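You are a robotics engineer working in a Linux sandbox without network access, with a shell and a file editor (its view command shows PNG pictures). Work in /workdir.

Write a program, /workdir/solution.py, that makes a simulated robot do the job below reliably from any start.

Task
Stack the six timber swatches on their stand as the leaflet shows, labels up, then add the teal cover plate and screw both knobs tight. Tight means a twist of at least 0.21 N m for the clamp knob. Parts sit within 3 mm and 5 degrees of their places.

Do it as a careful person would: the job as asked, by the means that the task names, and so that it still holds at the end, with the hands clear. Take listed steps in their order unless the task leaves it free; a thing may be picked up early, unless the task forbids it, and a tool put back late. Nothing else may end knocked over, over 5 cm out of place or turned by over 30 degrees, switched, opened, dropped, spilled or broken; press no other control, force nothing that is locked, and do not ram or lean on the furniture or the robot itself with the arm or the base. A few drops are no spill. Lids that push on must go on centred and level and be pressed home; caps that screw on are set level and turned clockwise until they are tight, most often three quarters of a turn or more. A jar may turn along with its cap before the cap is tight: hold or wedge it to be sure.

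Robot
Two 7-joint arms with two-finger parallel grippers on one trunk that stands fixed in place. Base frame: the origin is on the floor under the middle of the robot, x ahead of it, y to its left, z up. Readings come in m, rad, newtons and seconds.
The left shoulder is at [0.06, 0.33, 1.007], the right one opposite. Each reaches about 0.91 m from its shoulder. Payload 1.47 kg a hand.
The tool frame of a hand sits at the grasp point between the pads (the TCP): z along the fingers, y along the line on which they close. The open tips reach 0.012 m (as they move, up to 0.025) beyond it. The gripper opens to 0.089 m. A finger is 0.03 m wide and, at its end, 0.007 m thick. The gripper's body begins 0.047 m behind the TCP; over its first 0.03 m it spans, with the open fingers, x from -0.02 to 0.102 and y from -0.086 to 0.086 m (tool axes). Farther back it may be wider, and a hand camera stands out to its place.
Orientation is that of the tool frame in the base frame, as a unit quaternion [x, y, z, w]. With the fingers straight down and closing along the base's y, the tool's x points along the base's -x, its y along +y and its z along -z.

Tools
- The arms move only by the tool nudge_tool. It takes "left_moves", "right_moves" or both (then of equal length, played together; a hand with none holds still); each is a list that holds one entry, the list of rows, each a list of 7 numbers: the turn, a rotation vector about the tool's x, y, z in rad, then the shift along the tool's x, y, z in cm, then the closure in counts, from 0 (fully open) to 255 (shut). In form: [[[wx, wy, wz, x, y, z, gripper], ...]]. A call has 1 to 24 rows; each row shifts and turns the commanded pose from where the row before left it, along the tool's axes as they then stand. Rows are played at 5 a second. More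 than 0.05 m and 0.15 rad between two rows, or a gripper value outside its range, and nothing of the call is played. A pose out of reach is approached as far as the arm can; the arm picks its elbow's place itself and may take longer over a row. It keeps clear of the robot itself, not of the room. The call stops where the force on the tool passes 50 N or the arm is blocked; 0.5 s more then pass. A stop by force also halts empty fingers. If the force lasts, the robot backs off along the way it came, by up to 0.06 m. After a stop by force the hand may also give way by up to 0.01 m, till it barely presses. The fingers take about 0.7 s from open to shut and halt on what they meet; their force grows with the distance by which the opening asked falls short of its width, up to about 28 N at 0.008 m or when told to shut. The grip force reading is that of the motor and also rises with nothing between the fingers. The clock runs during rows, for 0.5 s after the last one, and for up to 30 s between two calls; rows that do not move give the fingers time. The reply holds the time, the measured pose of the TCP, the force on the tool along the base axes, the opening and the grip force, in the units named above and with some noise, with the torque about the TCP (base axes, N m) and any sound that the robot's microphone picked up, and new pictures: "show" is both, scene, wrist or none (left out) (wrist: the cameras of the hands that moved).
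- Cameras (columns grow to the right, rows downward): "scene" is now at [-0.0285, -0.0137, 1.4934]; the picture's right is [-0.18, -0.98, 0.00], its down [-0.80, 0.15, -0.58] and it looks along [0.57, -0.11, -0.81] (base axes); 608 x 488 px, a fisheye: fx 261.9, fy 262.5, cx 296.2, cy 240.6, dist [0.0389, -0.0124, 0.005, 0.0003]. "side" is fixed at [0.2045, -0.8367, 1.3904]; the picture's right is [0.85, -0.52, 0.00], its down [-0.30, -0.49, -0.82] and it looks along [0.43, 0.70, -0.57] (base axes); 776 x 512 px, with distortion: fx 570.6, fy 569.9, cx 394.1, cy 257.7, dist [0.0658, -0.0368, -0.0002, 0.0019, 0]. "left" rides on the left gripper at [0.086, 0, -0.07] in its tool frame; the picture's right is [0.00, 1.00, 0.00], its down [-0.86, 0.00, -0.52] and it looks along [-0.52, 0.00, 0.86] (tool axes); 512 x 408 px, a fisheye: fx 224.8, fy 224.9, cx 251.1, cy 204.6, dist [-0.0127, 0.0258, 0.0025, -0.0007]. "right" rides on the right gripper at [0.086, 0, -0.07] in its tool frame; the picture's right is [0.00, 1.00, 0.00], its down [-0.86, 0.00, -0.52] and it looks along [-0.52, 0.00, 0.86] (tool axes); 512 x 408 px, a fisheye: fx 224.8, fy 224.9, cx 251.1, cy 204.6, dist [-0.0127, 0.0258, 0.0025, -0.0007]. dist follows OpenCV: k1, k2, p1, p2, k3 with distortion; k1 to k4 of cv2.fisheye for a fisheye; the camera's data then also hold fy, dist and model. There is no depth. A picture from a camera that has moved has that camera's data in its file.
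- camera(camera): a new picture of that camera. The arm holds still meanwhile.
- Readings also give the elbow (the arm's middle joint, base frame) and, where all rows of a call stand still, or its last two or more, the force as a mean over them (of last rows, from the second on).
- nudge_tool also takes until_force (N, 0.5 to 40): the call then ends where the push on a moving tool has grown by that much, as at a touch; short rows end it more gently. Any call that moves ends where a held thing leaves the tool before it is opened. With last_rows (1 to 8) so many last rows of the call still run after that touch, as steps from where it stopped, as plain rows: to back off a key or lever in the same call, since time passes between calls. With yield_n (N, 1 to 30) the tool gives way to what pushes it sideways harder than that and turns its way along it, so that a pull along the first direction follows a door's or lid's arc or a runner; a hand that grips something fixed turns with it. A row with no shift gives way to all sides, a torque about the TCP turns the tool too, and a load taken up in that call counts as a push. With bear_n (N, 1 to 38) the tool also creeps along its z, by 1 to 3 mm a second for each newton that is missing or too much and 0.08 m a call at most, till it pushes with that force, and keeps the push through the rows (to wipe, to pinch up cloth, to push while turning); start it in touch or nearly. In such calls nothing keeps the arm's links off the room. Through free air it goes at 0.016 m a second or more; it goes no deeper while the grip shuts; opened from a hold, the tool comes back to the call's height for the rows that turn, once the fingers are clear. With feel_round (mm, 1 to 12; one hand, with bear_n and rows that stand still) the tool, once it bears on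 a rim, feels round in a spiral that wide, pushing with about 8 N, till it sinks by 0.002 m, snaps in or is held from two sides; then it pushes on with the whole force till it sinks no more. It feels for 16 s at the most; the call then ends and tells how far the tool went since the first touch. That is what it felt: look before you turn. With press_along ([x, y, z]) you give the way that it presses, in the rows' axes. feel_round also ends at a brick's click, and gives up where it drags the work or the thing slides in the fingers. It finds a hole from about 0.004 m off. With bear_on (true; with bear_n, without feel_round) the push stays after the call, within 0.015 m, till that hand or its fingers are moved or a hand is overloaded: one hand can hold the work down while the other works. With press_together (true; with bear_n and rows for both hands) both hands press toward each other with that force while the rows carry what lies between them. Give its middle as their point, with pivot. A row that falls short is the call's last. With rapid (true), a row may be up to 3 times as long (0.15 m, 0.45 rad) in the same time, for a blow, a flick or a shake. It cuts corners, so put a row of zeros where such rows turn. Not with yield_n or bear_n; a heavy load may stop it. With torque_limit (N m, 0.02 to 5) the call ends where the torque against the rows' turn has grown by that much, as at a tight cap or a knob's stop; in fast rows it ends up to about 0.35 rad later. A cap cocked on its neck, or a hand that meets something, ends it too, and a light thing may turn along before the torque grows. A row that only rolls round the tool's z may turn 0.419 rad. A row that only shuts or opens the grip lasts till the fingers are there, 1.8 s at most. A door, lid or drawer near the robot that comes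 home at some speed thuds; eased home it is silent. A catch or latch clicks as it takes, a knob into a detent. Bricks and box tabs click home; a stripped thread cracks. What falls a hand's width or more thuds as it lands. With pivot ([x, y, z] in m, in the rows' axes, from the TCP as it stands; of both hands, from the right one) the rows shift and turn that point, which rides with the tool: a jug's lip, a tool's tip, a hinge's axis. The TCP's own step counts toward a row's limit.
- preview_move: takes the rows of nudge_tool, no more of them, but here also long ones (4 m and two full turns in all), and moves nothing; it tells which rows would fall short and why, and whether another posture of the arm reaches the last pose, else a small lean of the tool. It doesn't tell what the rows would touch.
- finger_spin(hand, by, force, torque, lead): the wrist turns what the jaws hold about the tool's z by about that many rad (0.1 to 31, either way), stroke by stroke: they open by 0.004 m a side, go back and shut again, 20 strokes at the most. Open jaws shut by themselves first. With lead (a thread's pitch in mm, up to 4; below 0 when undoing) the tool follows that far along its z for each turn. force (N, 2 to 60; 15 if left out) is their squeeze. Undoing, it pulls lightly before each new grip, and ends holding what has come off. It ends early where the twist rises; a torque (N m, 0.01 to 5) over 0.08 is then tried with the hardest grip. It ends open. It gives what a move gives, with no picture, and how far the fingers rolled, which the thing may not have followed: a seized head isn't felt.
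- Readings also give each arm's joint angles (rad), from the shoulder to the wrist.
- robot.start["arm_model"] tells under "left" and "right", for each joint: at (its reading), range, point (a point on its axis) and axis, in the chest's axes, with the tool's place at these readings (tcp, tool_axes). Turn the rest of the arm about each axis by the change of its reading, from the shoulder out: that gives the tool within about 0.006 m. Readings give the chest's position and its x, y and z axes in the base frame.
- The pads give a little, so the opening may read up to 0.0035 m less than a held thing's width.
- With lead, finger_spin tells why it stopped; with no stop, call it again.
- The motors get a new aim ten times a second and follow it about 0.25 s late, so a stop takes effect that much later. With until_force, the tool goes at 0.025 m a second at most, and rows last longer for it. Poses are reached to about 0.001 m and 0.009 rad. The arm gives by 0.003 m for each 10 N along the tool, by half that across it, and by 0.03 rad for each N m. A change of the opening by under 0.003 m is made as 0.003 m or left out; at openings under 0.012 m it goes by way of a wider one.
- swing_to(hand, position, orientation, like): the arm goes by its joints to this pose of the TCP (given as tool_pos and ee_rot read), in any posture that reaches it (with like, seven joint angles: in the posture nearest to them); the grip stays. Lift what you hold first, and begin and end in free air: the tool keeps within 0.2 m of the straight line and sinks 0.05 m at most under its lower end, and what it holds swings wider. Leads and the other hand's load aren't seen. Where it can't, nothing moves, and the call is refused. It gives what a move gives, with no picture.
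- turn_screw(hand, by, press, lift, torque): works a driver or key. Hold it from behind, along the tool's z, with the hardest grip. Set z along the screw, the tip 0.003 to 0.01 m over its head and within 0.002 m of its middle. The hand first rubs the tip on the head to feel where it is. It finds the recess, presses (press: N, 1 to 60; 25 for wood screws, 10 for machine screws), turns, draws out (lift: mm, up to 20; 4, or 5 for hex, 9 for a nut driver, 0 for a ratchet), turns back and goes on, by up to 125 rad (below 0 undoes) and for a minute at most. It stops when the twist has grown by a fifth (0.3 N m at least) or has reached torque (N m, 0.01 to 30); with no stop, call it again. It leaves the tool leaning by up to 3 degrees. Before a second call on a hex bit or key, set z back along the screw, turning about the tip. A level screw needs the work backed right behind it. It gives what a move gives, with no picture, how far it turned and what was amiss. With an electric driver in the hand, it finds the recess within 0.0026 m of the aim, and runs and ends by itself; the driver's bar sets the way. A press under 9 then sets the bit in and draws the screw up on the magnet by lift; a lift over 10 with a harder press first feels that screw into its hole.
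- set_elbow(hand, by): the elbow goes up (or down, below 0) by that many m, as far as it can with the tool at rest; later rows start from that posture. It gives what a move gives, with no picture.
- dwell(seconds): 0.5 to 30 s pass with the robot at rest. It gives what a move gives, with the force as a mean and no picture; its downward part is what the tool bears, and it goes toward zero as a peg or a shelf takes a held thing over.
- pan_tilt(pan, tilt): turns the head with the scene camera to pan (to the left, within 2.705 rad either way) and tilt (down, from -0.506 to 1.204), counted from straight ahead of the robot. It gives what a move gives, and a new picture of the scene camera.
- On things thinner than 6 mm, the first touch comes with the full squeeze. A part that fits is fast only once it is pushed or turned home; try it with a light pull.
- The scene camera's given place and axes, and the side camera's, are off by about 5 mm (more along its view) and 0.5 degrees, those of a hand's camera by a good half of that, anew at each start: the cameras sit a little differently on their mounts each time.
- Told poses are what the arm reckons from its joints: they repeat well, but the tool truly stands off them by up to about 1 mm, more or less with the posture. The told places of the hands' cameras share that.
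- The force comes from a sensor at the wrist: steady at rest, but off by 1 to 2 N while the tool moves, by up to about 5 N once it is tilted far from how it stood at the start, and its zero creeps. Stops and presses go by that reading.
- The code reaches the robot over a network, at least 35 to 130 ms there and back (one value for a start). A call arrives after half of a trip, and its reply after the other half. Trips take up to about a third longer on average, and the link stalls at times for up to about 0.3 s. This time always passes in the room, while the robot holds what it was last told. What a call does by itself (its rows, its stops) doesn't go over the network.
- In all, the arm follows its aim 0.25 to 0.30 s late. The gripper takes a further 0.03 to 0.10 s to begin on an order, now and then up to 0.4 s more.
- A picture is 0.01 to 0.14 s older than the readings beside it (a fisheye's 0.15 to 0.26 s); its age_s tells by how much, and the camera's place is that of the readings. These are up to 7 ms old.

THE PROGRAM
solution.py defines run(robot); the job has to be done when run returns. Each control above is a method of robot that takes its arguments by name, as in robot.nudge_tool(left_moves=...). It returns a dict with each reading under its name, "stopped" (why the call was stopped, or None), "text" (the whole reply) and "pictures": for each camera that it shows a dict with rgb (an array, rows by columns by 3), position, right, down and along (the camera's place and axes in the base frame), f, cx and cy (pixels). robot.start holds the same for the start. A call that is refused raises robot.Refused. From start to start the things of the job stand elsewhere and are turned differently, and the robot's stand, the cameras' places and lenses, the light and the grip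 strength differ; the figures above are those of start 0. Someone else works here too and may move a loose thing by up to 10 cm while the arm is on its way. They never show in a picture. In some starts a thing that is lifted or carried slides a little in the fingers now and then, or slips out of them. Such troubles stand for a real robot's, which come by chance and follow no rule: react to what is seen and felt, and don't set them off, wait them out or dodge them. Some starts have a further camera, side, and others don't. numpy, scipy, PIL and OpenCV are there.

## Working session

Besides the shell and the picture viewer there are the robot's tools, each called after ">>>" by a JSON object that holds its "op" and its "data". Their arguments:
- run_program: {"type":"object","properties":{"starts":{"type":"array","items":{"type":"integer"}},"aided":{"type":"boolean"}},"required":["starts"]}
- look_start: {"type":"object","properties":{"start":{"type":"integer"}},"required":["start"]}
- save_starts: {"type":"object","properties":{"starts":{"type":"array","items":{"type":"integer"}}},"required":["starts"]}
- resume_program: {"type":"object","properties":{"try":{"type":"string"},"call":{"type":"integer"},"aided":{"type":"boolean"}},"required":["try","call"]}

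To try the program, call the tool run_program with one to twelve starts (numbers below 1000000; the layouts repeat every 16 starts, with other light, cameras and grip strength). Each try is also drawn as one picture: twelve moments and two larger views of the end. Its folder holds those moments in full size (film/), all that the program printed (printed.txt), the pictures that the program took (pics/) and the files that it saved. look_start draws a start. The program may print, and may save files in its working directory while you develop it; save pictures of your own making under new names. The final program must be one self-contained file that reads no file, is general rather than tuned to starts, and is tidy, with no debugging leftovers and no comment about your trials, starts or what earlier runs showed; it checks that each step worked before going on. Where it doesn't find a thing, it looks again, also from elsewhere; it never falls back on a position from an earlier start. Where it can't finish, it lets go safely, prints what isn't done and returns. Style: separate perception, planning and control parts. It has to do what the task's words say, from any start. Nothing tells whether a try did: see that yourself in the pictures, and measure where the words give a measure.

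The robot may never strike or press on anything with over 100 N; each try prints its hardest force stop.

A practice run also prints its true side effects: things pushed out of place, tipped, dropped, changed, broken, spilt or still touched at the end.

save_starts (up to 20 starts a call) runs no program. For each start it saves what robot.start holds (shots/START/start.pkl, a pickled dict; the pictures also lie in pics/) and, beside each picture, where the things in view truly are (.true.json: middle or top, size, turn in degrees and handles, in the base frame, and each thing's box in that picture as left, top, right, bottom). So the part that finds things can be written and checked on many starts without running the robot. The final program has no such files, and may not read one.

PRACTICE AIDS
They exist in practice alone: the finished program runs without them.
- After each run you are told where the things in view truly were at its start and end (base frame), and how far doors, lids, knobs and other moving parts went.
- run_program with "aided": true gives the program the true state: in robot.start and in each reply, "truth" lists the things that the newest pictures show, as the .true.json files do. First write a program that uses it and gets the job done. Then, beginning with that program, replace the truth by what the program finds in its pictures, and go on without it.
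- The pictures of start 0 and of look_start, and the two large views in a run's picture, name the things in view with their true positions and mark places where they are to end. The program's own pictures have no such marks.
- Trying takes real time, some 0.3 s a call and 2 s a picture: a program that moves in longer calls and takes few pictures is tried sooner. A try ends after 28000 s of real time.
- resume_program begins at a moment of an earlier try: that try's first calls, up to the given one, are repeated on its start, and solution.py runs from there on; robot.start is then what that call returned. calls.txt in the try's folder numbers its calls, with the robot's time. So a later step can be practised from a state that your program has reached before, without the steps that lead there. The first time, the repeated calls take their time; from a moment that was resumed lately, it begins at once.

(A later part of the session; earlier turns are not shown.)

```bash
cd /workdir; sed -n 1061,1500p solution.py
```

```text
        tool = hand_pose(place - level((0, 0, 0), yaw)[:3, 0] * 0.03, yaw)
        while spare_reach(side, tool) < SPARE_REACH:
            tool = shifted(tool, 0.01 * unit((SHOULDERS[side] - place) * (1, 1, 0)))
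        looks.append((side, tool))
    return looks


# ---- Room for the hand ----

def hand_points(gap):
    """Points on the outside of the fingers, the gripper's body and the wrist, in the tool frame."""
    tip = tip_reach(gap)
    fingers = [(x, side * (gap / 2 + y), tip - back) for x in (-FINGER_HALF_WIDTH, 0, FINGER_HALF_WIDTH)
               for side in (-1, 1) for y, back in ((0, 0), (0.007, 0), (0.012, 0.02), (0.03, 0.045))]
    body = [(x, y, z) for z, rear in ((-0.047, -0.02), (-0.077, -0.045))
            for x in np.linspace(rear, 0.102, 6) for y in np.linspace(-1, 1, 7) * (gap / 2 + 0.045)]
    wrist = [(x, y, z) for z, radius in ((-0.14, 0.052), (-HAND_LENGTH, WRIST_OFFSET + 0.052))
             for x, y in polygon(radius, 12)]
    return np.array(fingers + body + wrist)


def clearance(points, solids):
    """The least distance from each set of points, of shape (..., points, 3), to any of the boxes."""
    least = np.full(points.shape[:-2], 1.0)
    for pose, low, high in solids:
        local = apply(inverse(pose), points)
        least = np.minimum(least, np.linalg.norm(local - np.clip(local, low, high), axis=-1).min(-1))
    return least


def stand_solids(stand):
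    """The stand with all the room that its finished stack takes."""
    return [solid(SHAPES["stand"], stand), *(solid(SHAPES[name], stand @ seat(name)) for name in LAYERS + KNOBS)]


def surroundings(scene, name, margin):
    """An upright box round a part in any pose, that much wider than it."""
    pose = scene.poses[name]
    frame = level(pose[:3, 3], yaw_of(pose))
    rims = apply(inverse(frame) @ pose, SHAPES[name].rims)
    return frame, rims.min(0) - (margin, margin, 0.15), rims.max(0) + (margin, margin, 0.15)


def obstacles(scene, but=()):
    """Everything on the bench, the studs included."""
    return scene.solids(but) + scene.studs()


def crossing_height(side, start, end, points, bench, solids):
    """The lowest TCP height at which the hand and its load, given as points, pass well over everything."""
    way = carried(np.concatenate([[start], path(side, start, end, 0.02)]), points)
    over_tcp = way - np.linspace(start[2, 3], end[2, 3], len(way))[:, None, None] * UP
    lowest = bench + 0.03 - over_tcp[..., 2].min()
    for height in lowest + np.arange(0, 0.14, 0.01):
        if clearance(over_tcp + height * UP, solids).min() > 0.014:
            break
    return height


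# ---- Grips, given as tool poses in the part's frame ----

def grip_at(shape, x, yaw, lean):
    """A grip across a part, with the lowest corner of the fingertips just above its foot."""
    tips = (x, 0, FINGER_LIFT + FINGER_HALF_WIDTH * np.sin(lean) - shape.height)
    return hand_pose(tips, yaw, lean) @ rigid((0, 0, -tip_reach(shape.width)))


def stacking_grips(name):
    """Upright grips with which a part goes down the studs; the gripper's body must pass them."""
    shape = SHAPES[name]
    studs_stand_out = STUD_HEIGHT - seat(name)[2, 3] > 0.055
    x = max(0.0, shape.holes[-1] + 0.037) if studs_stand_out else 0.0
    return shape.turns @ grip_at(shape, x, 0, 0)


def span(shape, grip):
    """How wide a part is between the jaws."""
    return np.ptp(shape.rims @ grip[:3, 1])


def grip_offsets(shape):
    return [x for x in (0, -0.025, 0.025, -0.05, 0.05, -0.075, 0.075) if abs(x) < max(shape.length / 2 - 0.02, 0.001)]


def moving_grips(name):
    """All grips that serve to move a part that lies flat, the surest first."""
    shape = SHAPES[name]
    yaws = np.arange(0, 2 * np.pi - 0.01, min(shape.symmetry, np.pi))
    options = sorted(product(grip_offsets(shape), LEANS), key=lambda o: abs(o[0]) + 0.08 * o[1])
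    return [grip_at(shape, x, yaw, lean) for x, lean in options for yaw in yaws]


def rescuing_grips(name, pose, bench):
    """Grips on two faces of a part in any pose. First come those that can set it down most nearly level."""
    shape, options = SHAPES[name], []
    if name in KNOBS:
        axes, points = np.pad(polygon(1.0, 8), ((0, 0), (0, 1))), [(0, 0, 0), (0, 0, 0.005)]
    else:
        axes, points = np.vstack([np.eye(3)[1:], -np.eye(3)[1:]]), [(x, 0, 0) for x in grip_offsets(shape)]
    for axis in (axis for axis in axes if abs(pose[2, :3] @ axis) < 0.72):
        down = unit(axis * (pose[2, :3] @ axis) - pose[2, :3])
        facing = np.eye(4)
        facing[:3, :3] = np.column_stack([np.cross(axis, down), axis, down])
        width = span(shape, facing)
        hand = np.vstack([hand_points(width + JAW_PLAY), hand_points(width + 0.005)])
        for point, lean, depth in product(points, np.radians(np.arange(-20, 51, 10)), (0.005, 0.002, -0.001)):
            tips = shifted(facing, shape.middle + point) @ rigid(turn=(0, lean, 0))
            grip = tips @ rigid((0, 0, depth - tip_reach(width)))
            over_bench = apply(pose @ grip, hand)[:, 2].min() > bench + 0.001
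            if over_bench and clearance(apply(grip, hand), [solid(shape, np.eye(4))]) > 0:
                slant = abs(np.arcsin(grip[0, 2])) * (name in LAYERS)
                cost = 3 * tilt_of(resting_pose(shape, grip)) + slant + 10 * abs(point[0]) - 60 * depth - 60 * point[2]
                options.append((cost, grip))
    return [grip for _, grip in sorted(options, key=lambda option: option[0])]


def grip_room(side, width, tools, solids):
    """Free room at each tool pose around a hand that is open for this width; nothing where the arm does not reach."""
    return reachable(side, tools) * clearance(carried(tools, hand_points(width + JAW_PLAY)), solids)


def plan_stacking_grip(scene, name):
    """The grip with which the right hand can take a part straight to the studs, if there is one."""
    grips = stacking_grips(name)
    tools = scene.poses[name] @ grips
    room = grip_room("right", SHAPES[name].width, tools, obstacles(scene, but=(name,)))
    merit = np.minimum(room, 0.01) - 0.001 * np.abs(roll("right", tools))
    return grips[np.argmax(merit + (room > 0.002))] if room.max() > 0.002 else None


# ---- Moving parts over the bench ----

ATTITUDES = rigid(turn=np.radians(np.mgrid[-120:121:5, -120:121:5, 0:1].reshape(3, -1).T))


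def resting_pose(shape, grip):
    """The most level pose in which a hand with this grip can let a part go, relative to where it then comes to lie."""
    ahead, sideways, along = (ATTITUDES[:, 2] @ grip[:, :3]).T
    lean = np.arctan2(ahead, -along)
    possible = (np.abs(sideways) < 0.6) & (lean > -0.44) & (lean < 1.5)
    poses = shifted(ATTITUDES[possible], shape.middle) @ rigid(-shape.middle)
    foot = carried(poses, shape.rims)[..., 2].min(1)
    hand = carried(poses @ grip, hand_points(span(shape, grip)))[..., 2].min(1) - FINGER_LIFT
    best = np.argmin(tilt_of(poses) - 5 * foot + 200 * np.maximum(foot - hand - 0.004, 0))
    pivot = min(shape.rims, key=lambda point: apply(poses[best], point)[2])
    return shifted(poses[best], (*(pivot - apply(poses[best], pivot))[:2], -shape.height - min(foot[best], hand[best])))


class FreeSpots:
    """The places on the bench where a part can lie, outside the given boxes, for the right hand to take upright."""

    def __init__(self, scene, name, pose, keep_clear):
        shape = self.shape = SHAPES[name]
        self.others = obstacles(scene, but=(name,))
        reserved = self.others + keep_clear
        swings = np.radians(np.arange(-180, 180, 15)) if name in LAYERS else np.zeros(1)
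        grid = np.array([rigid((x, y, 0)) for x in np.arange(0.42, 0.8, 0.0125) for y in np.arange(-0.6, 0.35, 0.0125)])
        spots = grid[:, None] @ np.array([level((0, 0, scene.bench + shape.height), yaw_of(pose) + s) for s in swings])
        spots, swings = spots.reshape(-1, 4, 4), np.tile(swings, len(grid))
        final = spots[:, None] @ stacking_grips(name)
        keep = spare_reach("right", shifted(final[:, 0], HOVER * UP)) > SPARE_REACH + 0.008
        keep &= depth_inside(scene.outline, carried(spots, np.pad(shape.outline, ((0, 0), (0, 1))))).min(-1) > 0.012
        spots, swings, final = spots[keep], swings[keep], final[keep]
        room = clearance(carried(spots, shape.rims), reserved)
        self.spots, swings, final, room = (values[room > 0.004] for values in (spots, swings, final, room))
        self.room = np.minimum(room, grip_room("right", shape.width, final, reserved).max(-1))
        self.effort = np.linalg.norm(self.spots[:, :2, 3] - pose[:2, 3], axis=1) + 0.04 * np.abs(swings)
        if name != scene.next_part():      # a part that has to wait keeps off the ground that both hands reach
            self.effort += 0.6 * ramp(self.spots[:, 1, 3], -0.12, -0.02)

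    def best(self, side, grip, least_room):
        """The pose in which a hand with this grip lets the part go at the roomiest of the near spots, or None."""
        rest = resting_pose(self.shape, grip)
        for turn in self.shape.turns:
            places = self.spots @ turn @ rest
            usable = np.minimum(self.room, grip_room(side, span(self.shape, grip), places @ grip, self.others))
            if np.any(usable > least_room):
                return places[np.argmax(np.minimum(usable, 0.018) - 0.03 * self.effort + (usable > least_room))]
        return None


def plan_move(scene, name, keep_clear):
    """How to bring a part to a free spot: (hand, grip, the pose to let it go in), or None."""
    pose = scene.poses[name]
    may_cover = [surroundings(scene, name, 0.015)] if name in scene.fallen and scene.missing() else []
    free = FreeSpots(scene, name, pose, keep_clear + may_cover)
    grips = rescuing_grips(name, pose, scene.bench) if name in scene.fallen else moving_grips(name)
    for least_room, grip, side in product((0.005, 0.001), grips, ("right", "left")):
        if grip_room(side, span(SHAPES[name], grip), pose @ grip, free.others) > least_room:
            place = free.best(side, grip, least_room + 0.003)
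            if place is not None:
                return side, grip, place
    return None


def plan_slide(scene, name):
    """How to draw a part into the open with the shut fingertips on its top: (hand, tool pose, shift), or None."""
    shape, pose, others = SHAPES[name], scene.poses[name], obstacles(scene, but=(name,))
    middle = apply(pose, shape.middle)
    flat = scene.lying(name, level(middle, yaw_of(pose)))
    core = shape.rims - 0.004 * np.sign(shape.rims - shape.middle) * (1, 1, 0)
    core = np.vstack([core, apply(inverse(flat) @ pose, core)])
    beside = [box for box in others if clearance(apply(flat, core), [box]) > 0]
    shifts = np.arange(0.01, 0.155, 0.01)[:, None, None] * np.pad(polygon(1.0, 24), ((0, 0), (0, 1)))
    ends = shifted(flat, shifts)
    free = np.minimum.accumulate(clearance(carried(ends, core), beside)) > 0
    free &= depth_inside(scene.outline, carried(ends, shape.rims)).min(-1) > 0.005
    free &= np.linalg.norm(shifts, axis=-1) > 0.015
    shifts, ends = shifts[free], ends[free]
    tools = ends[:, None] @ np.array(moving_grips(name))
    room = np.maximum(*(grip_room(side, shape.width, tools, others).max(1) for side in SHOULDERS))
    room = np.minimum(room, clearance(carried(ends, shape.rims), beside) + 0.003)
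    top = middle + UP / np.abs(pose[2, :3] / (shape.length, shape.width, shape.height)).max() / 2
    touches = [hand_pose(top, yaw, lean) @ rigid((FINGER_HALF_WIDTH * (lean > 0), 0, -tip_reach(0.0)))
               for lean in (0.0, 0.45, 0.9) for yaw in (0.0, 0.8, -0.8, 1.6, -1.6)]
    for shift in sorted(shifts[room > 0.006], key=np.linalg.norm):
        for touch, side in product(touches, ("right", "left")):
            way = shifted(touch, np.linspace(0, 1, 8)[:, None] * shift)
            if reachable(side, way).all() and clearance(carried(way, hand_points(0.0)), others).min() > 0:
                return side, touch, shift
    return None


def plan_clearing(scene, name, keep_clear):
    """The nearest loose part that can be moved well away from one that it hems in, and its move; or None."""
    gaps = {other: clearance(apply(pose, SHAPES[other].rims), [surroundings(scene, name, 0.0)])
            for other, pose in scene.poses.items() if other not in (name, "stand")}
    for other in sorted(gaps, key=gaps.get):
        covered = name in scene.fallen and gaps[other] == 0
        if gaps[other] < 0.07 and not covered:
            if move := plan_move(scene, other, [*keep_clear, surroundings(scene, name, 0.075)]):
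                return other, move
    return None


# ---- Moving the stand ----

def building_reach(stand):
    """Spare reach of the upright right hand at the worst of the places where it builds the stack."""
    tools = [stand @ hand_pose((x, 0, STUD_HEIGHT + 0.045), 0) for x in (STUD_X[0], 0.01)]
    return spare_reach("right", np.array(tools)).min()


def dragged(stand, direction, length, swivel):
    """The stand's poses, a centimetre apart, while it is drawn by its inner stud.

    The stud is off the middle, so the stand trails round it; `swivel` is 1 if the jaws let it turn freely.
    """
    poses, gyration = [stand], 0.07
    for _ in range(round(length / 0.01)):
        stud = apply(poses[-1], (STUD_X[1], 0, 0))
        lever = stud - poses[-1][:3, 3]
        turn = swivel * np.cross(lever, 0.01 * direction)[2] / (gyration ** 2 + lever @ lever)
        poses.append(level(stud + 0.01 * direction, yaw_of(poses[-1]) + turn) @ rigid((-STUD_X[1], 0, 0)))
    return poses


def in_the_way(scene, stands):
    """The loose parts that the stand would touch at any of these poses, or hem in at the last ones."""
    plates = [solid(SHAPES["stand"], stand) for stand in stands]
    neighbours = stand_solids(stands[-1]) + stand_solids(stands[-2])

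    def hemmed_in(name, pose):
        tools = pose @ np.array([grip for grip in moving_grips(name) if tilt_of(grip) > np.pi - 0.3])
        return clearance(carried(tools, hand_points(SHAPES[name].width + JAW_PLAY)), neighbours).max() < 0.004

    return [name for name, pose in scene.poses.items() if name != "stand" and
            (clearance(apply(pose, SHAPES[name].rims), plates) < 0.005 or hemmed_in(name, pose))]


def plan_drag(scene):
    """The shift of the inner stud that brings the stand within reach and the poses that it may pass; or None."""
    stand, plans = scene.poses["stand"], []
    for bearing in np.radians(np.arange(150, 241, 10)):
        direction = np.array([np.cos(bearing), np.sin(bearing), 0.0])
        reaches = [building_reach(pose) for pose in dragged(stand, direction, 0.25, 0.6)]
        if max(reaches) > SPARE_REACH + 0.012:
            length = 0.01 * np.argmax(np.array(reaches) > SPARE_REACH + 0.012)
            ways = [dragged(stand, direction, length, swivel)[1:] for swivel in (0.3, 0.9)]
            swept = [pose for pair in zip(*ways) for pose in pair]
            hindrance = sum(0.03 if name in KNOBS or name == "cover" else 0.08 for name in in_the_way(scene, swept))
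            plans.append((length + hindrance, length * direction, swept))
    return min(plans, key=lambda plan: plan[0])[1:] if plans else None


STAND_BACK = rigid((0, 0, -0.08))      # from a hold on the stand to where the hand looks at it


def stand_grip(scene):
    """The tool pose and opening that take the stand by its inner stud or, once that is covered, across the stack."""
    stand, lean = scene.poses["stand"], np.radians(30)
    if len(scene.stacked) > 4:
        return stand @ hand_pose((0.018, 0, 0.029), np.pi, lean) @ rigid((0, 0, -tip_reach(0.05))), FULL_GAP - 0.01
    stack = seat(scene.stacked[-1])[2, 3] if scene.stacked else 0.0
    place = apply(stand, (STUD_X[1], 0, max(STUD_HEIGHT - 0.022, stack + 0.034)))
    return hand_pose(place, wrap(yaw_of(stand) + np.pi / 2, np.pi), lean), 0.028


def plan_push(stand, home):
    """The tool pose, in the stand's frame, with both open fingertips on the stack's flank to push it home; or None."""
    across = (home - stand)[:3, 3] @ stand[:3, 1]
    side = np.sign(across)
    corner = hand_pose((-0.015, -side * SHAPES["cedar"].width / 2, 0.03), side * np.pi / 2, np.radians(40))
    push = corner @ rigid((-FINGER_HALF_WIDTH, 0, -tip_reach(FULL_GAP)))
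    return push if abs(across) > 0.012 and reachable("right", np.array([stand, home]) @ push).all() else None


# ======================================================================================
# Control
# ======================================================================================

class Arm:
    """One arm with its gripper and hand camera."""

    def __init__(self, robot, side):
        self.robot, self.side = robot, side
        self.reading = robot.start
        self.aim = self.pose           # the commanded pose, from which rows count
        self.opening = FULL_GAP        # as asked for
        self.mount = np.zeros(6)

    def read(self, key):
        return self.reading[f"{self.side}_{key}"]

    @property
    def pose(self):
        return rigid(self.read("tool_pos"), Rotation.from_quat(self.read("ee_rot")).as_rotvec())

    @property
    def gap(self):
        return self.read("finger_gap")

    @property
    def twisted(self):
        """Whether the arm has drifted so far from its plain posture that a joint may get to its end."""
        return np.abs(self.read("joint angles") - plain_posture(self.side, self.pose))[[0, 2, 4]].max() > 1.1

    def follow(self, reading, aim):
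        """Takes in a reply; false if the tool was stopped or fell short, and so stays where it is."""
        self.reading = reading
        astray = np.linalg.norm((aim - self.pose)[:3, 3]) > 0.012 or np.linalg.norm(turn_between(aim, self.pose)) > 0.08
        held_back = np.linalg.norm(self.read("ft_force")) > 4
        there = not reading["stopped"] and "out of reach" not in reading["text"] and (held_back or not astray)
        self.aim = aim if there else self.pose
        return there

    def play(self, poses, **options):
        """Plays one row to each pose; false if the tool does not get to the last."""
        closure = 255 * (1 - self.opening / FULL_GAP)
        for first in range(0, len(poses), 24):
            chain = [self.aim, *poses[first:first + 24]]
            rows = [[*turn_between(a, b).tolist(), *(100 * (inverse(a) @ b)[:3, 3]).tolist(), closure]
                    for a, b in zip(chain, chain[1:])]
            if not self.follow(self.robot.nudge_tool(**{f"{self.side}_moves": [rows]}, **options), chain[-1]):
                return False
        return True

    def move(self, target, step=0.035, rest=0, **options):
        """Goes straight to a pose, `step` metres a row, and stays for `rest` rows; false if it does not get there."""
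        joint = self.read("joint angles")[6] * (1 if self.side == "left" else -1)
        poses = path(self.side, self.aim, target, step, joint + wrap(roll(self.side, self.aim) - joint))
        return self.play([*poses, *[target] * rest], **options)

    def swing(self, target):
        """Goes to a pose high over the bench by the joints, into the plain posture."""
        try:
            self.follow(self.robot.swing_to(hand=self.side, position=target[:3, 3].tolist(),
                                            orientation=Rotation.from_matrix(target[:3, :3]).as_quat().tolist(),
                                            like=plain_posture(self.side, target).tolist()), target)
        except self.robot.Refused:
            self.move(target)

    def rise(self, height, **options):
        return self.move(shifted(self.aim, height * UP), **options)

    def settle(self, target, point=(0, 0, 0), tolerance=0.0004):
        """Goes to a pose and corrects what a point that rides with the tool misses it by, sideways."""
        for _ in range(4):
            if not self.move(target, step=0.004, rest=3):
                return
            miss = apply(self.pose, point) - apply(target, point)
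            if np.linalg.norm(turn_between(self.pose, target)) > 0.012:
                self.aim = self.pose
            elif np.linalg.norm(miss[:2]) > tolerance or abs(miss[2]) > 2 * tolerance:
                self.aim = shifted(self.aim, 0.7 * miss)
            else:
                return

    def jaws(self, opening):
        self.opening = min(opening, FULL_GAP)
        self.play([self.aim])

    def drag(self, shift, force):
        """Moves over the bench while bearing down on what the fingertips touch."""
        press = dict(bear_n=force, press_along=(-self.aim[2, :3]).tolist())
        self.play([self.aim] * 3, **press)
        self.aim = self.pose
        self.move(shifted(self.aim, shift), step=0.0065, **press)
        self.aim = self.pose

    def feel_round(self, force, width):
        """Bears down with the held part and circles it until it sinks onto a stud."""
        self.play([self.aim], bear_n=force, feel_round=1000 * width)
        self.aim = self.pose

    def spin(self, turn, torque):
        """Screws what lies between the fingers down by an angle; false if it ended early."""
        self.reading = self.robot.finger_spin(hand=self.side, by=turn, force=30, torque=torque,
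                                              lead=float(np.sign(turn)) * 1000 * THREAD_PITCH)
        self.aim, self.opening = self.pose, self.gap
        return not self.reading["stopped"]

    def twist(self, turn):
        """Rolls the hand clockwise, as seen from above, and returns the torque against that."""
        self.play([self.aim @ rigid(turn=(0, 0, turn))] * 3)
        return self.read("ft_torque")[2]

    def look(self):
        """A picture taken at rest."""
        self.play([self.aim] * 2, show="wrist")
        return View(self.reading["pictures"][self.side], self.pose, self.gap, self.mount)


# ======================================================================================
# The job
# ======================================================================================

MOST_STEPS, MOST_SETBACKS = 120, 35
TIGHT, TWIST_AIM = 0.21, 0.28      # N m; the aim leaves room for the sensor's noise
PARKED = {"left": hand_pose((0.42, 0.40, 1.02), 0), "right": hand_pose((0.42, -0.42, 1.02), 0)}
OVERHEAD = {"left": hand_pose((0.56, 0.25, 1.02), 0), "right": hand_pose((0.56, -0.30, 1.02), 0)}
SURVEY = [(side, hand_pose((0.56, y, 0.96), 0, np.radians(25)))
          for side, y in (("left", 0.16), ("right", -0.42), ("right", -0.13))]
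CALIBRATION = {"right": [hand_pose((0.66, -0.16, 0.90), yaw) for yaw in np.radians([110, 0, -110])],
               "left": [hand_pose((0.68, 0.20, 0.89), yaw) for yaw in np.radians([80, -80])]}
CLOSER_LOOKS = [[(side, hand_pose((0.62, y, 0.92), yaw, np.radians(15))) for yaw in (0.0, 0.9, -0.9)]
                for side, y in (("right", -0.25), ("right", -0.05), ("right", -0.48), ("left", 0.08), ("left", 0.28))]
OVER_STAND = hand_pose((0, 0, STUD_HEIGHT + 0.045), 0)
```

```bash
cd /workdir; sed -n 1501,1800p solution.py
```

```text
class Unfinished(Exception):
    """The job cannot go on."""


class Setback(Exception):
    """A step has gone wrong; the job goes on from the state that this has left."""


@dataclass
class Load:
    """A part in a hand, with its pose in the tool frame."""
    name: str
    pose: np.ndarray
    fallen: bool                   # it was not taken from lying flat

    @property
    def shape(self):
        return SHAPES[self.name]

    @property
    def width(self):
        return span(self.shape, inverse(self.pose))


class Job:
    def __init__(self, robot):
        self.arms = {side: Arm(robot, side) for side in SHOULDERS}
        self.right = self.arms["right"]
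        self.active = None             # the arm that is out over the bench
        self.load = None
        self.scene = Scene()
        self.tight = []
        self.misses = Counter()        # tries at a grip since the last one that worked, per part
        self.home = None               # where the stand belongs, while it is drawn closer
        self.measured = None           # the stand's pose as last measured from straight above

    def work(self):
        self.survey()
        steps = setbacks = 0
        while self.undone():
            if steps > MOST_STEPS or setbacks > MOST_SETBACKS:
                raise Unfinished("too much has gone wrong")
            steps += 1
            try:
                self.next_step()
            except Setback as setback:
                print(f"Setback: {setback}.")
                setbacks += 1

    def next_step(self):
        scene, name = self.scene, self.scene.next_part()
        loose = [knob for knob in KNOBS if knob in scene.stacked and knob not in self.tight]
        if self.load:
            self.put_away()
        elif scene.fallen and "stand" in scene.poses:
            self.rescue(scene.uppermost_fallen())
        elif scene.missing():
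            self.locate()
        elif len(self.tight) == len(KNOBS):
            self.return_stand()
        elif building_reach(scene.poses["stand"]) < SPARE_REACH:
            self.draw_stand_closer()
        elif self.measured is not scene.poses["stand"]:
            self.measure_stand()
        elif loose:
            self.screw_down(loose[0])
        elif self.misses[name] > 2 or (grip := plan_stacking_grip(scene, name)) is None:
            self.move_aside(name, stand_solids(scene.poses["stand"]))
        else:
            self.pick(self.right, name, grip)
            self.stack()

    def undone(self):
        stacked = self.scene.stacked
        return [*(f"the {name} is not on the stand" for name in LAYERS + KNOBS if name not in stacked),
                *(f"the {name} is not tight" for name in KNOBS if name in stacked and name not in self.tight),
                *(["the stand is not back in its place"] if self.home is not None else [])]

    # ---- Getting about ----

    def go(self, arm, target, **options):
        """A straight move through free air."""
        arrived = np.allclose(target, arm.aim) or arm.move(target, **options)
        self.check_load(arm)
        if not arrived:
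            arm.rise(0.04)
            self.untwist(arm)
            raise Setback(f"the {arm.side} hand was stopped on its way")

    def untwist(self, arm):
        """Where an arm has become twisted, takes its hand up and back and swings it into the plain posture."""
        if arm.twisted:
            arm.rise(0.06)
            back = 0.06 * unit((SHOULDERS[arm.side] - arm.aim[:3, 3]) * (1, 1, 0))
            arm.move(shifted(arm.aim, back + (OVERHEAD[arm.side] - arm.aim)[2, 3] * UP))
            arm.swing(OVERHEAD[arm.side])

    def travel(self, arm, target):
        """Takes a hand over everything to a pose; the other hand makes room first."""
        if self.active not in (None, arm):
            self.park()
        self.active = arm
        if not self.load:
            self.untwist(arm)
        if distance(arm.aim, target) > 0.012 or np.linalg.norm(turn_between(arm.aim, target)) > 0.1:
            if self.load:
                points = np.vstack([hand_points(arm.gap), apply(self.load.pose, self.load.shape.rims)])
                height = crossing_height(arm.side, arm.aim, target, points, self.scene.bench, obstacles(self.scene))
                heights = max(height, arm.aim[2, 3]), height
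            else:
                heights = [max(self.scene.bench + STUD_HEIGHT + 0.05, pose[2, 3]) for pose in (arm.aim, target)]
            for pose, height in zip((arm.aim, target), heights):
                self.go(arm, shifted(pose, (height - pose[2, 3]) * UP))
        self.go(arm, target)

    def park(self):
        if self.active:
            self.travel(self.active, PARKED[self.active.side])
            self.active = None

    def look_from(self, side, pose, opening=FULL_GAP):
        """A picture from a tool pose; the jaws open wider only once they are there."""
        arm = self.arms[side]
        arm.opening = min(arm.opening, opening)
        self.travel(arm, pose)
        if opening > arm.opening:
            arm.jaws(opening)
        return arm.look()

    # ---- Finding things ----

    def survey(self):
        """Finds the parts, and calibrates both hand cameras and the bench height on them."""
        for side, arm in self.arms.items():
            arm.swing(PARKED[side])
        views = {"left": [], "right": []}
        for side, pose in SURVEY:
            views[side].append(self.look_from(side, pose))
            if side == "left" or len(views[side]) == 2:
                views[side] += [self.look_from(side, pose) for pose in CALIBRATION[side]]
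        self.scene.find_missing(views["left"][:1] + views["right"][:2])
        if self.scene.missing():
            self.scene.find_missing(views["left"][1:] + views["right"][2:])
        for side, spread in (("right", 0.002), ("left", 0.0003)):
            self.scene.bench = calibrate(views[side], self.scene.poses, self.scene.bench, spread)
        if self.scene.missing():
            self.scene.find_missing(views["left"] + views["right"])

    def locate(self):
        """Looks for the missing parts where they were last and then all over the bench, until one turns up."""
        scene = self.scene

        def suspected():
            return [looks_at(scene.last_seen[name]) for name in scene.missing() if name in scene.last_seen]

        for looks in [*suspected(), SURVEY[::-1], *CLOSER_LOOKS]:
            if self.search(looks) or any(self.search(closer) for closer in suspected()):
                return
        raise Unfinished(f"the {scene.missing()[0]} is nowhere to be seen")

    def search(self, looks):
        """Takes these looks; true as soon as they show a missing part."""
        scene, views = self.scene, []
        for side, pose in looks:
            views.append(self.look_from(side, pose))
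            if scene.find_missing(views[-1:]):
                return True
        scene.track_stand(views)
        if any(scene.find_fallen(name, views) for name in scene.missing() if name != "stand"):
            return True
        for view in views:
            scene.forget_moved(view)
        return scene.find_missing(views)

    def update(self, view):
        """Takes in what a view shows of the other parts. A fallen part may cover others, so those are not given up."""
        if not self.scene.missing() and not self.scene.fallen:
            self.scene.forget_moved(view)
        if self.scene.missing():
            self.scene.find_missing([view])

    def recognise(self, name, view):
        """Measures a part from close by and checks that it is still about where it was."""
        scene, before, fallen = self.scene, self.scene.poses[name], name in self.scene.fallen
        if not scene.confirm(name, view):
            scene.lose(name)
        self.update(view)
        now = scene.poses.get(name)
        if now is None or fallen != (name in scene.fallen) or distance(before, now) > 0.012 or \
                abs(wrap(yaw_of(before) - yaw_of(now), SHAPES[name].symmetry)) > 0.4:
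            raise Setback(f"the {name} is not where it was")
        if "stand" not in scene.poses:
            raise Setback("the stand is not where it was")

    # ---- Taking and putting down ----

    def check_load(self, arm):
        if self.load and arm.gap < self.load.width - 0.008:
            load, self.load = self.load, None
            self.scene.lose(load.name, arm.pose @ load.pose)
            arm.rise(0.03)
            raise Setback(f"the {load.name} slipped out of the fingers")

    def grasp(self, arm, name, grip):
        """Shuts the fingers on a part, and checks by feel and by sight that they hold it as meant."""
        shape, scene = SHAPES[name], self.scene
        width = span(shape, grip)
        self.misses[name] += 1
        self.recognise(name, self.look_from(arm.side, above(scene.poses[name] @ grip, HOVER), width + JAW_PLAY))
        target = scene.poses[name] @ grip
        room = clearance(apply(target, hand_points(width + JAW_PLAY)), obstacles(scene, but=(name,)))
        if room <= 0:
            raise Setback(f"something is in the way of the {name}")
        self.go(arm, above(target, 0.028))
        there = scene.is_still_there(name, arm.look())
        if there and room < 0.005 and name not in scene.fallen:
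            arm.jaws(width + NARROW_PLAY)
        if there and (arm.move(target, step=0.005, until_force=4) or arm.pose[2, 3] < target[2, 3] + 0.002):
            arm.settle(target, tolerance=0.0007)
            arm.jaws(0.0)
            load = Load(name, inverse(grip), name in scene.fallen)
            load.pose[[0, 2], 3] = (inverse(arm.pose) @ scene.poses[name])[[0, 2], 3]
            if abs(arm.gap - width) < 0.004 and (load.fallen or is_plausible(shape, self.fit_load(arm.look(), load))):
                scene.take(name)
                self.load, self.misses[name] = load, 0
                return
            arm.jaws(max(arm.gap, width) + JAW_PLAY)
        arm.move(above(arm.aim, 0.05))
        scene.lose(name)
        raise Setback(f"the fingers missed the {name}")

    def pick(self, arm, name, grip):
        self.grasp(arm, name, grip)
        self.go(arm, shifted(arm.aim, 0.03 * UP), step=0.015)

    @staticmethod
    def fit_load(view, load):
        """Finds how a held part sits between the fingers now."""
        fit = fit_held(load.shape, view.tool @ load.pose, view)
        if is_plausible(load.shape, fit):
            load.pose = inverse(view.tool) @ fit.pose
        return fit

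    def measure_load(self, arm):
        """Looks at the held part anew; returns the picture, and whether the part could be made out."""
        view = arm.look()
        self.check_load(arm)
        return view, not self.load.fallen and is_plausible(self.load.shape, self.fit_load(view, self.load))

    def put_down(self, arm, place):
        """Lets the held part go at a pose on the bench; it is looked for anew unless it is sure to lie there."""
        load, scene = self.load, self.scene
        self.travel(arm, shifted(place @ inverse(load.pose), 0.03 * UP))
        _, seen = self.measure_load(arm)
        target = place @ inverse(load.pose)
        if seen:
            self.go(arm, shifted(target, 0.012 * UP))
        arm.move(shifted(target, -0.004 * UP), step=0.003, until_force=3)
        self.check_load(arm)
        if seen and arm.pose[2, 3] < target[2, 3] + 0.004:
            scene.poses[load.name] = scene.lying(load.name, arm.pose @ load.pose)
        else:
            scene.lose(load.name, arm.pose @ load.pose)
        self.load = None
        arm.jaws(max(load.width + JAW_PLAY, 0.04))
        arm.move(shifted(arm.aim, (0.1 if load.fallen else 0.05) * unit(UP - arm.aim[:3, 2])))

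    def move_aside(self, name, keep_clear):
        """Brings a part to a spot outside these boxes that is good to take it from, or first makes room for that."""
        move = plan_move(self.scene, name, keep_clear)
        if (move is None or self.misses[name] > 3) and (slide := plan_slide(self.scene, name)):
            self.slide_part(name, *slide)
        elif move:
            self.move_part(name, *move)
        elif clearing := plan_clearing(self.scene, name, keep_clear):
            self.move_part(clearing[0], *clearing[1])
        else:
            raise Unfinished(f"there is no way to get at the {name}")

    def move_part(self, name, side, grip, place):
        self.pick(self.arms[side], name, grip)
        self.put_down(self.arms[side], place)

    def slide_part(self, name, side, touch, shift):
        """Draws a part that the fingers do not get around into the open."""
        arm, self.misses[name] = self.arms[side], 0
        self.travel(arm, shifted(touch, STUD_HEIGHT * UP))
        arm.jaws(0.0)
        self.go(arm, shifted(touch, 0.02 * UP))
        if not arm.move(shifted(touch, -0.005 * UP), step=0.003, until_force=2):
            arm.drag(shift, 4)
        self.scene.lose(name, shifted(self.scene.poses[name], shift))
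        arm.rise(0.04)

    def rescue(self, name):
        """Lays a fallen part flat on the bench or, if it hangs on the studs in its turn, slides it down them."""
        scene = self.scene
        if name in LAYERS and scene.on_studs(name, scene.poses[name]):
            along = scene.poses["stand"][:3, 0] @ scene.poses[name][:3, :3]
            self.grasp(self.right, name, max(stacking_grips(name), key=lambda grip: along @ grip[:3, 0]))
```

```bash
cd /workdir; sed -n 1801,2100p solution.py
```

```text
            self.right.move(self.over_seat(self.foot_height()), step=0.002)
            self.seat_layer()
        else:
            self.move_aside(name, stand_solids(scene.poses["stand"]))

    def put_away(self):
        """Frees the hand of a part that cannot go on as planned."""
        arm, scene, load = self.active, self.scene, self.load
        if not load:
            return
        arm.rise(max(scene.bench + STUD_HEIGHT + 0.05 - arm.aim[2, 3], 0.005), step=0.01)
        view, _ = self.measure_load(arm)
        if "stand" not in scene.poses:
            scene.find_missing([view], but=load.name)
        stand = stand_solids(scene.poses["stand"] if "stand" in scene.poses else scene.last_seen["stand"])
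        place = FreeSpots(scene, load.name, arm.pose @ load.pose, stand).best(arm.side, inverse(load.pose), 0.001)
        if place is None:
            raise Unfinished(f"there is no room to put the {load.name} down")
        self.put_down(arm, place)

    # ---- The stand ----

    def measure_stand(self, view=None):
        """Measures the stand from straight above, and evens out the scatter between such measurements."""
        scene, earlier = self.scene, self.measured
        self.recognise("stand", view or self.look_from("right", scene.poses["stand"] @ OVER_STAND))
        if earlier is not None:
            shift, turn = (inverse(earlier) @ scene.poses["stand"])[:3, 3], turn_between(earlier, scene.poses["stand"])
            if np.linalg.norm(shift[:2]) < 0.0012 and np.linalg.norm(turn) < 0.008:
                scene.poses["stand"] = earlier @ rigid(0.3 * shift, 0.3 * turn)
        self.measured = scene.poses["stand"]

    def draw_stand_closer(self):
        """Clears a part out of the stand's way or, once that is free, draws the stand closer."""
        arm, scene = self.right, self.scene
        if (plan := plan_drag(scene)) is None:
            raise Unfinished("the stand cannot be brought within reach")
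        shift, swept = plan
        if hindrances := in_the_way(scene, swept):
            return self.move_aside(hindrances[0], [box for pose in swept for box in stand_solids(pose)])
        self.recognise("stand", self.look_from("right", stand_grip(scene)[0] @ STAND_BACK))
        if scene.missing() or in_the_way(scene, swept):
            return
        if self.home is None:
            self.home = scene.poses["stand"]
        grip, opening = stand_grip(scene)
        arm.opening = opening
        self.go(arm, grip @ rigid((0, 0, -0.055)))
        if arm.move(grip, step=0.005, until_force=4):
            arm.jaws(0.0)
            arm.move(shifted(grip, shift + 0.008 * unit(shift)), step=0.005)
            arm.move(arm.pose)
            arm.jaws(opening)
        arm.move(arm.aim @ STAND_BACK)
        arm.jaws(FULL_GAP)
        scene.poses["stand"] = dragged(scene.poses["stand"], unit(shift), np.linalg.norm(shift), 0.6)[-1]
        view = arm.look()
        if not scene.confirm("stand", view):
            scene.lose("stand")
        self.update(view)

    def return_stand(self):
        """Pushes the finished stand back until it is seen to be about where it stood."""
        arm, scene = self.right, self.scene
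        scene.lose("stand")
        self.locate()
        for _ in range(3):
            stand = scene.poses["stand"]
            if (push := plan_push(stand, self.home)) is None:
                break
            self.travel(arm, stand @ push @ STAND_BACK)
            self.go(arm, stand @ push @ rigid((0, 0, -0.015)))
            arm.move(stand @ push, step=0.005)
            arm.move(self.home @ push, step=0.005, until_force=25)
            arm.move(arm.aim @ STAND_BACK)
            scene.lose("stand", self.home)
            self.locate()
        if distance(scene.poses["stand"], self.home) > 0.05:
            raise Unfinished("the stand cannot be pushed back")
        self.home = None

    # ---- Stacking ----

    def over_seat(self, height):
        """The tool pose with the held part lined up on the studs, its foot at that height over the stand's plate."""
        place = seat(self.load.name)
        place[2, 3] = height + self.load.shape.height
        held = max(self.load.pose @ self.load.shape.turns, key=lambda pose: pose[0, 0])
        return self.scene.poses["stand"] @ place @ inverse(held)

    def foot_height(self):
        """How high the held part's foot is over the stand's plate, at its holes."""
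        return apply(inverse(self.scene.poses["stand"]) @ self.right.pose @ self.load.pose, self.load.shape.foot)[2]

    def stack(self):
        """Puts the held part onto the studs, after a look from beside them at both."""
        arm, scene, load = self.right, self.scene, self.load
        aside = -(0.075 + load.shape.width / 2) * scene.poses["stand"][:3, 1]
        self.travel(arm, shifted(self.over_seat(STUD_HEIGHT + 0.015), aside))
        view, seen = self.measure_load(arm)
        if not seen and load.name in LAYERS:
            raise Setback(f"the {load.name} has shifted in the fingers")
        if scene.stand_has_moved(view, [solid(load.shape, view.tool @ load.pose)]):
            scene.lose("stand")
            raise Setback("the stand is not where it was")
        self.go(arm, self.over_seat(STUD_HEIGHT + 0.012))
        if load.name in KNOBS:
            self.start_knob()
        else:
            self.thread()
            self.seat_layer()

    def leave_on_studs(self):
        load, self.load = self.load, None
        self.scene.stacked.append(load.name)
        self.right.jaws(load.width + JAW_PLAY)

    def try_holes(self, floor):
        """Lines the held part up over the studs and lowers it gently; true if its foot gets below that height."""
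        arm = self.right
        self.measure_load(arm)
        arm.settle(self.over_seat(STUD_HEIGHT + 0.004), apply(self.load.pose, self.load.shape.foot))
        self.check_load(arm)
        arm.move(self.over_seat(floor - 0.006), step=0.002, until_force=2.5)
        self.check_load(arm)
        return self.foot_height() < floor

    def feel_for_holes(self, floor, force, width):
        """Circles the held part where it has caught; true if its foot sinks below that height."""
        self.right.feel_round(force, width)
        self.check_load(self.right)
        return self.foot_height() < floor

    def thread(self):
        """Gets the held layer over the stud tips and the shoulders below them; wide circles would drag the stand."""
        name = self.load.name
        floor = max(STUD_HEIGHT - 0.017, seat(name)[2, 3] - SHAPES[name].height + 0.003)
        if self.try_holes(floor):
            return
        for width in (0.001, 0.001, 0.002):
            if self.feel_for_holes(floor, 4, 0.002 if self.foot_height() > STUD_HEIGHT - 0.002 else width):
                return
        self.measured = None
        raise Setback(f"the {name} does not go onto the studs")

    def seat_layer(self):
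        """Slides the held layer down the studs until it rests, lets go, and checks from above that it sits."""
        arm, scene, name = self.right, self.scene, self.load.name
        rest = seat(name)[2, 3] - SHAPES[name].height
        for _ in range(5):
            arm.rise(rest - 0.003 - self.foot_height(), step=0.004, until_force=5)
            self.check_load(arm)
            if self.foot_height() < rest + 0.002:
                break
            self.measure_load(arm)
            arm.move(self.over_seat(self.foot_height() + 0.001), step=0.002)
        self.leave_on_studs()
        arm.rise(STUD_HEIGHT + 0.035 - seat(name)[2, 3])
        view = self.look_from("right", scene.poses["stand"] @ OVER_STAND)
        scene.track_stand([view])
        if not scene.shows_seated(name, view, scene.poses["stand"], play=0.0025):
            scene.lose(name, scene.place_of(name))
            raise Setback(f"the {name} does not sit in its place")
        self.measure_stand(view)

    # ---- The knobs ----

    def start_knob(self):
        """Sets the held knob on its stud, feeling round for it if need be; there the thread catches it."""
        arm, floor = self.right, STUD_HEIGHT - 0.0035
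        self.measured = None           # feeling round may shift the stand
        for width in (0.002, 0.003, 0.003):
            if self.try_holes(floor) or self.feel_for_holes(floor, 6, width):
                self.leave_on_studs()
                arm.rise(0.035)
                return
            arm.rise(0.008, step=0.003, until_force=5)
        raise Setback(f"the {self.load.name} does not go onto its stud")

    def knob_grip(self, name, knob, hand_roll):
        """The upright grip on two flats of a knob on its stud, about at that roll of the hand."""
        yaw = heading("right", knob) + hand_roll
        yaw += wrap(yaw_of(knob) - yaw, KNOB.symmetry)
        height = max(knob[2, 3], self.scene.place_of(name)[2, 3]) + 0.0018
        return level((*knob[:2, 3], height), yaw) @ grip_at(KNOB, 0, 0, 0)

    def sight_knob(self, name):
        """Looks at a knob on its stud, from higher if the hand shades it; returns its pose and how far it has to go."""
        arm, place = self.right, self.scene.place_of(name)
        arm.opening = KNOB.width + JAW_PLAY
        for height, turn in ((0.035, 0.0), (0.06, 0.0), (0.06, 1.0), (0.06, 2.0)):
            over = hand_pose(place[:3, 3] + height * UP, yaw_of(place) + turn)
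            if distance(arm.aim, place) < 0.01:
                self.go(arm, shifted(arm.aim, (over[2, 3] - arm.aim[2, 3]) * UP))
            self.travel(arm, over)
            if (knob := self.scene.knob_on_stud(name, arm.look())) is not None:
                return knob, knob[2, 3] - place[2, 3]
        self.scene.lose(name, place)
        self.measured = None
        raise Setback(f"the {name} is not seen on its stud")

    def take_knob(self, grip):
        """Brings the open fingers down around a knob."""
        arm = self.right
        over = shifted(grip, (arm.aim[2, 3] - grip[2, 3]) * UP)
        self.go(arm, over)
        arm.settle(over, tolerance=0.0015)
        if not arm.move(grip, step=0.004, until_force=4):
            arm.rise(0.02)
            raise Setback("the fingers do not get around the knob")
        arm.settle(grip)

    def screw_down(self, name):
        """Spins a knob down its stud, checks that it is down, and tightens it."""
        arm = self.right
        knob, left = self.sight_knob(name)
        if left > 0.0015:
            self.take_knob(self.knob_grip(name, knob, 0.0))
            for turn in range(1, int(left / THREAD_PITCH) + 3):
                if not arm.spin(2 * np.pi, 0.2):
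                    break
                arm.settle(self.knob_grip(name, level(knob[:3, 3] - turn * THREAD_PITCH * UP, yaw_of(arm.pose)),
                                          roll("right", arm.pose)))
            knob, left = self.sight_knob(name)
            if left > 0.003:
                raise Setback(f"the {name} has not gone down its stud")
        self.take_knob(self.knob_grip(name, knob, 1.2))
        twist = self.tighten()
        print(f"The {name} took a twist of {twist:.2f} N m.")
        if twist > TIGHT + 0.035:
            self.tight.append(name)
        arm.rise(0.03)

    def tighten(self):
        """Turns the knob between the fingers slowly to the twist aimed at; returns the greatest steady twist."""
        arm = self.right
        zero = np.mean([arm.twist(0.0) for _ in range(4)])
        arm.jaws(0.0)
        gap, twists, greatest = arm.gap, [], 0.0
        while greatest < TWIST_AIM and roll("right", arm.aim) > -1.7 and arm.gap < gap + 0.001:
            twists.append(arm.twist(0.05 if greatest > 0.12 else 0.1) - zero)
            greatest = max(greatest, sum(twists[-4:]) / 4)
        arm.jaws(KNOB.width + JAW_PLAY)
        return greatest


def run(robot):
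    job = Job(robot)
    for stage in (job.work, job.put_away, job.park):
        try:
            stage()
        except (Unfinished, Setback, robot.Refused) as trouble:
            print(f"Stopping: {trouble}.")
    undone = "; ".join(job.undone())
    print(f"Not done: {undone}." if undone else "The stack is built and both knobs are tight.")
```

```bash
cd /workdir/dev; cat t7.py; cat ed.py; cat /tmp/t7_before.txt | head -60
```

```text
from dv import *
import time
def draw(sc,swept=()):
    im=np.full((600,1200,3),255,np.uint8)
    P=lambda p: np.round(np.stack([(0.5-p[:,1])*1000,(1.0-p[:,0])*1000],1)).astype(np.int32)
    cv2.polylines(im,[P(sc.outline)],True,(200,150,0),1)
    for T in swept: cv2.polylines(im,[P(apply(T,np.c_[SHAPES['stand'].outline,np.zeros(4)]))],True,(200,200,200),1)
    for n,T in sc.poses.items():
        o=SHAPES[n].outline; cv2.polylines(im,[P(apply(T,np.c_[o,np.zeros(len(o))]))],True,(0,0,0),2); cv2.putText(im,n[:5],tuple(P(T[None,:3,3])[0]),0,.5,(0,0,255))
    return im
ims=[]
for s in range(16):
    sc=Scene(); sc.poses=truth(s); sc.outline=rectangle(.515,.96,-.7,.475); t0=time.time(); out=[]
    shift,swept=plan_drag(sc); home=sc.poses['stand']
    for n in in_the_way(sc,swept):
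        p=plan_move(sc,n,[b for p in swept for b in stand_solids(p)])
        if p is None: out.append(n+' NONE'); continue
        out.append('%s>%s%.0f'%(n[:3],p[0][0],180-np.degrees(tilt_of(p[1])))); sc.poses[n]=p[2]
    sc.poses['stand']=dragged(sc.poses['stand'],unit(shift),np.linalg.norm(shift),.6)[-1]
    ims.append(cv2.resize(draw(sc,swept),None,fx=.4,fy=.4,interpolation=cv2.INTER_AREA)); out.append('|')
    for n in LAYERS+KNOBS:
        if plan_stacking_grip(sc,n) is None:
            p=plan_move(sc,n,stand_solids(sc.poses["stand"]))
            if p is None: out.append(n+' NONE')
            else:
                out.append('%s>%s%.0f,%.0f(%.2f %.2f %.0f)'%(n[:3],p[0][0],180-np.degrees(tilt_of(p[1])),1000*apply(p[1],(0,0,.023))[0],*p[2][:2,3],np.degrees(yaw_of(p[2])))); sc.poses[n]=p[2]
                assert plan_stacking_grip(sc,n) is not None
        del sc.poses[n]; sc.stacked.append(n)
    print(s,'%.1fs'%(time.time()-t0),shift[:2].round(3),' '.join(out))
def edit(p,*pairs):
    s=open('/workdir/dev/'+p).read()
    for a,b in pairs:
        assert s.count(a)==1,(p,s.count(a),a); s=s.replace(a,b)
    open('/workdir/dev/'+p,'w').write(s)
0 12.5s [-0.049  0.009] sec>r0 cov>r0 | tea>l12,0(0.61 0.07 55) oak>l0,0(0.62 0.09 19) lar>l12,0(0.61 0.10 -6)
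1 15.6s [-0.05  0.  ] fir>r0 sec>r0 cov>r0 | ipe>r0,0(0.75 -0.41 1) tea>l0,0(0.60 0.12 -73) ced>r0,0(0.71 -0.51 9) oak>l0,0(0.58 0.12 -68) lar>l12,0(0.61 0.10 -3)
2 13.0s [-0.079  0.014] sec>r0 cov>r0 | tea>l0,0(0.58 0.11 80) oak>l0,0(0.58 0.12 -71) lar>l0,0(0.61 0.10 22)
3 17.1s [-0.066 -0.024] sec>r0 cov>r0 | tea>l0,0(0.58 0.09 73) ced>r12,0(0.71 -0.51 1) oak>l0,0(0.58 0.12 68) lar>l0,0(0.62 0.09 8)
4 22.0s [-0.11  0.  ] fir>r0 sec>r0 cov>r0 | ipe>r12,0(0.75 -0.44 -29) tea>l0,0(0.57 0.04 86) oak>l0,0(0.62 0.09 8) lar>l0,0(0.61 0.10 6)
5 23.9s [-0.11  0.  ] fir>r0 sec>r0 cov>r0 | tea>l0,0(0.60 0.07 69) oak>l0,0(0.58 0.12 71) lar>l12,0(0.62 0.09 11)
6 13.1s [-0.079  0.014] cov>r0 | tea>l0,0(0.56 0.05 92) ced>r12,0(0.71 -0.53 12) oak>l0,0(0.56 0.06 87) lar>l0,0(0.60 0.11 57)
7 10.0s [-0.056 -0.021] cov>r0 | tea>l0,0(0.57 0.04 92) oak>l0,0(0.62 0.09 9) lar>l0,0(0.61 0.10 4)
8 8.6s [-0.049 -0.009] cov>r0 | tea>l0,0(0.60 0.12 -67) oak>l12,0(0.58 0.12 68) lar>l0,0(0.61 0.10 13)
9 8.8s [-0.049  0.009] cov>r0 | tea>l0,0(0.60 0.11 -67) oak>l12,0(0.62 0.07 18) lar>l0,0(0.61 0.10 0)
10 15.5s [-0.047 -0.017] sec>r0 cov>r0 | tea>l0,0(0.57 0.10 -86) ced>r24,0(0.71 -0.51 -16) oak>l0,0(0.57 0.10 -90) lar>l0,0(0.62 0.09 -2)
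11 17.9s [-0.09  0.  ] sec>r0 cov>r0 | tea>l12,0(0.56 0.04 92) oak>l0,0(0.62 0.07 19) lar>l0,0(0.61 0.10 6)
12 15.4s [-0.06  0.  ] sec>r0 cov>r0 | tea>l0,0(0.56 0.10 90) ced>r12,0(0.71 -0.51 -28) oak>l0,0(0.56 0.15 -93) lar>l0,0(0.61 0.10 9)
13 11.7s [-0.06  0.  ] cov>r0 | tea>l0,0(0.61 0.10 -67) oak>l0,0(0.62 0.09 12) lar>l0,0(0.62 0.09 4) pin>r0,25(0.73 -0.34 1)
14 6.4s [-0.078 -0.045] | tea>r12,0(0.73 -0.36 30) ced>r0,0(0.71 -0.50 3) oak>l0,0(0.62 0.07 -5) lar>l0,0(0.61 0.10 -7)
15 11.5s [-0.08  0.  ] fir>r0 sec>r0 | tea>r12,0(0.68 -0.39 -6) ced>r12,0(0.71 -0.51 0) oak>l0,0(0.62 0.07 12) lar>l0,0(0.61 0.10 0)
```

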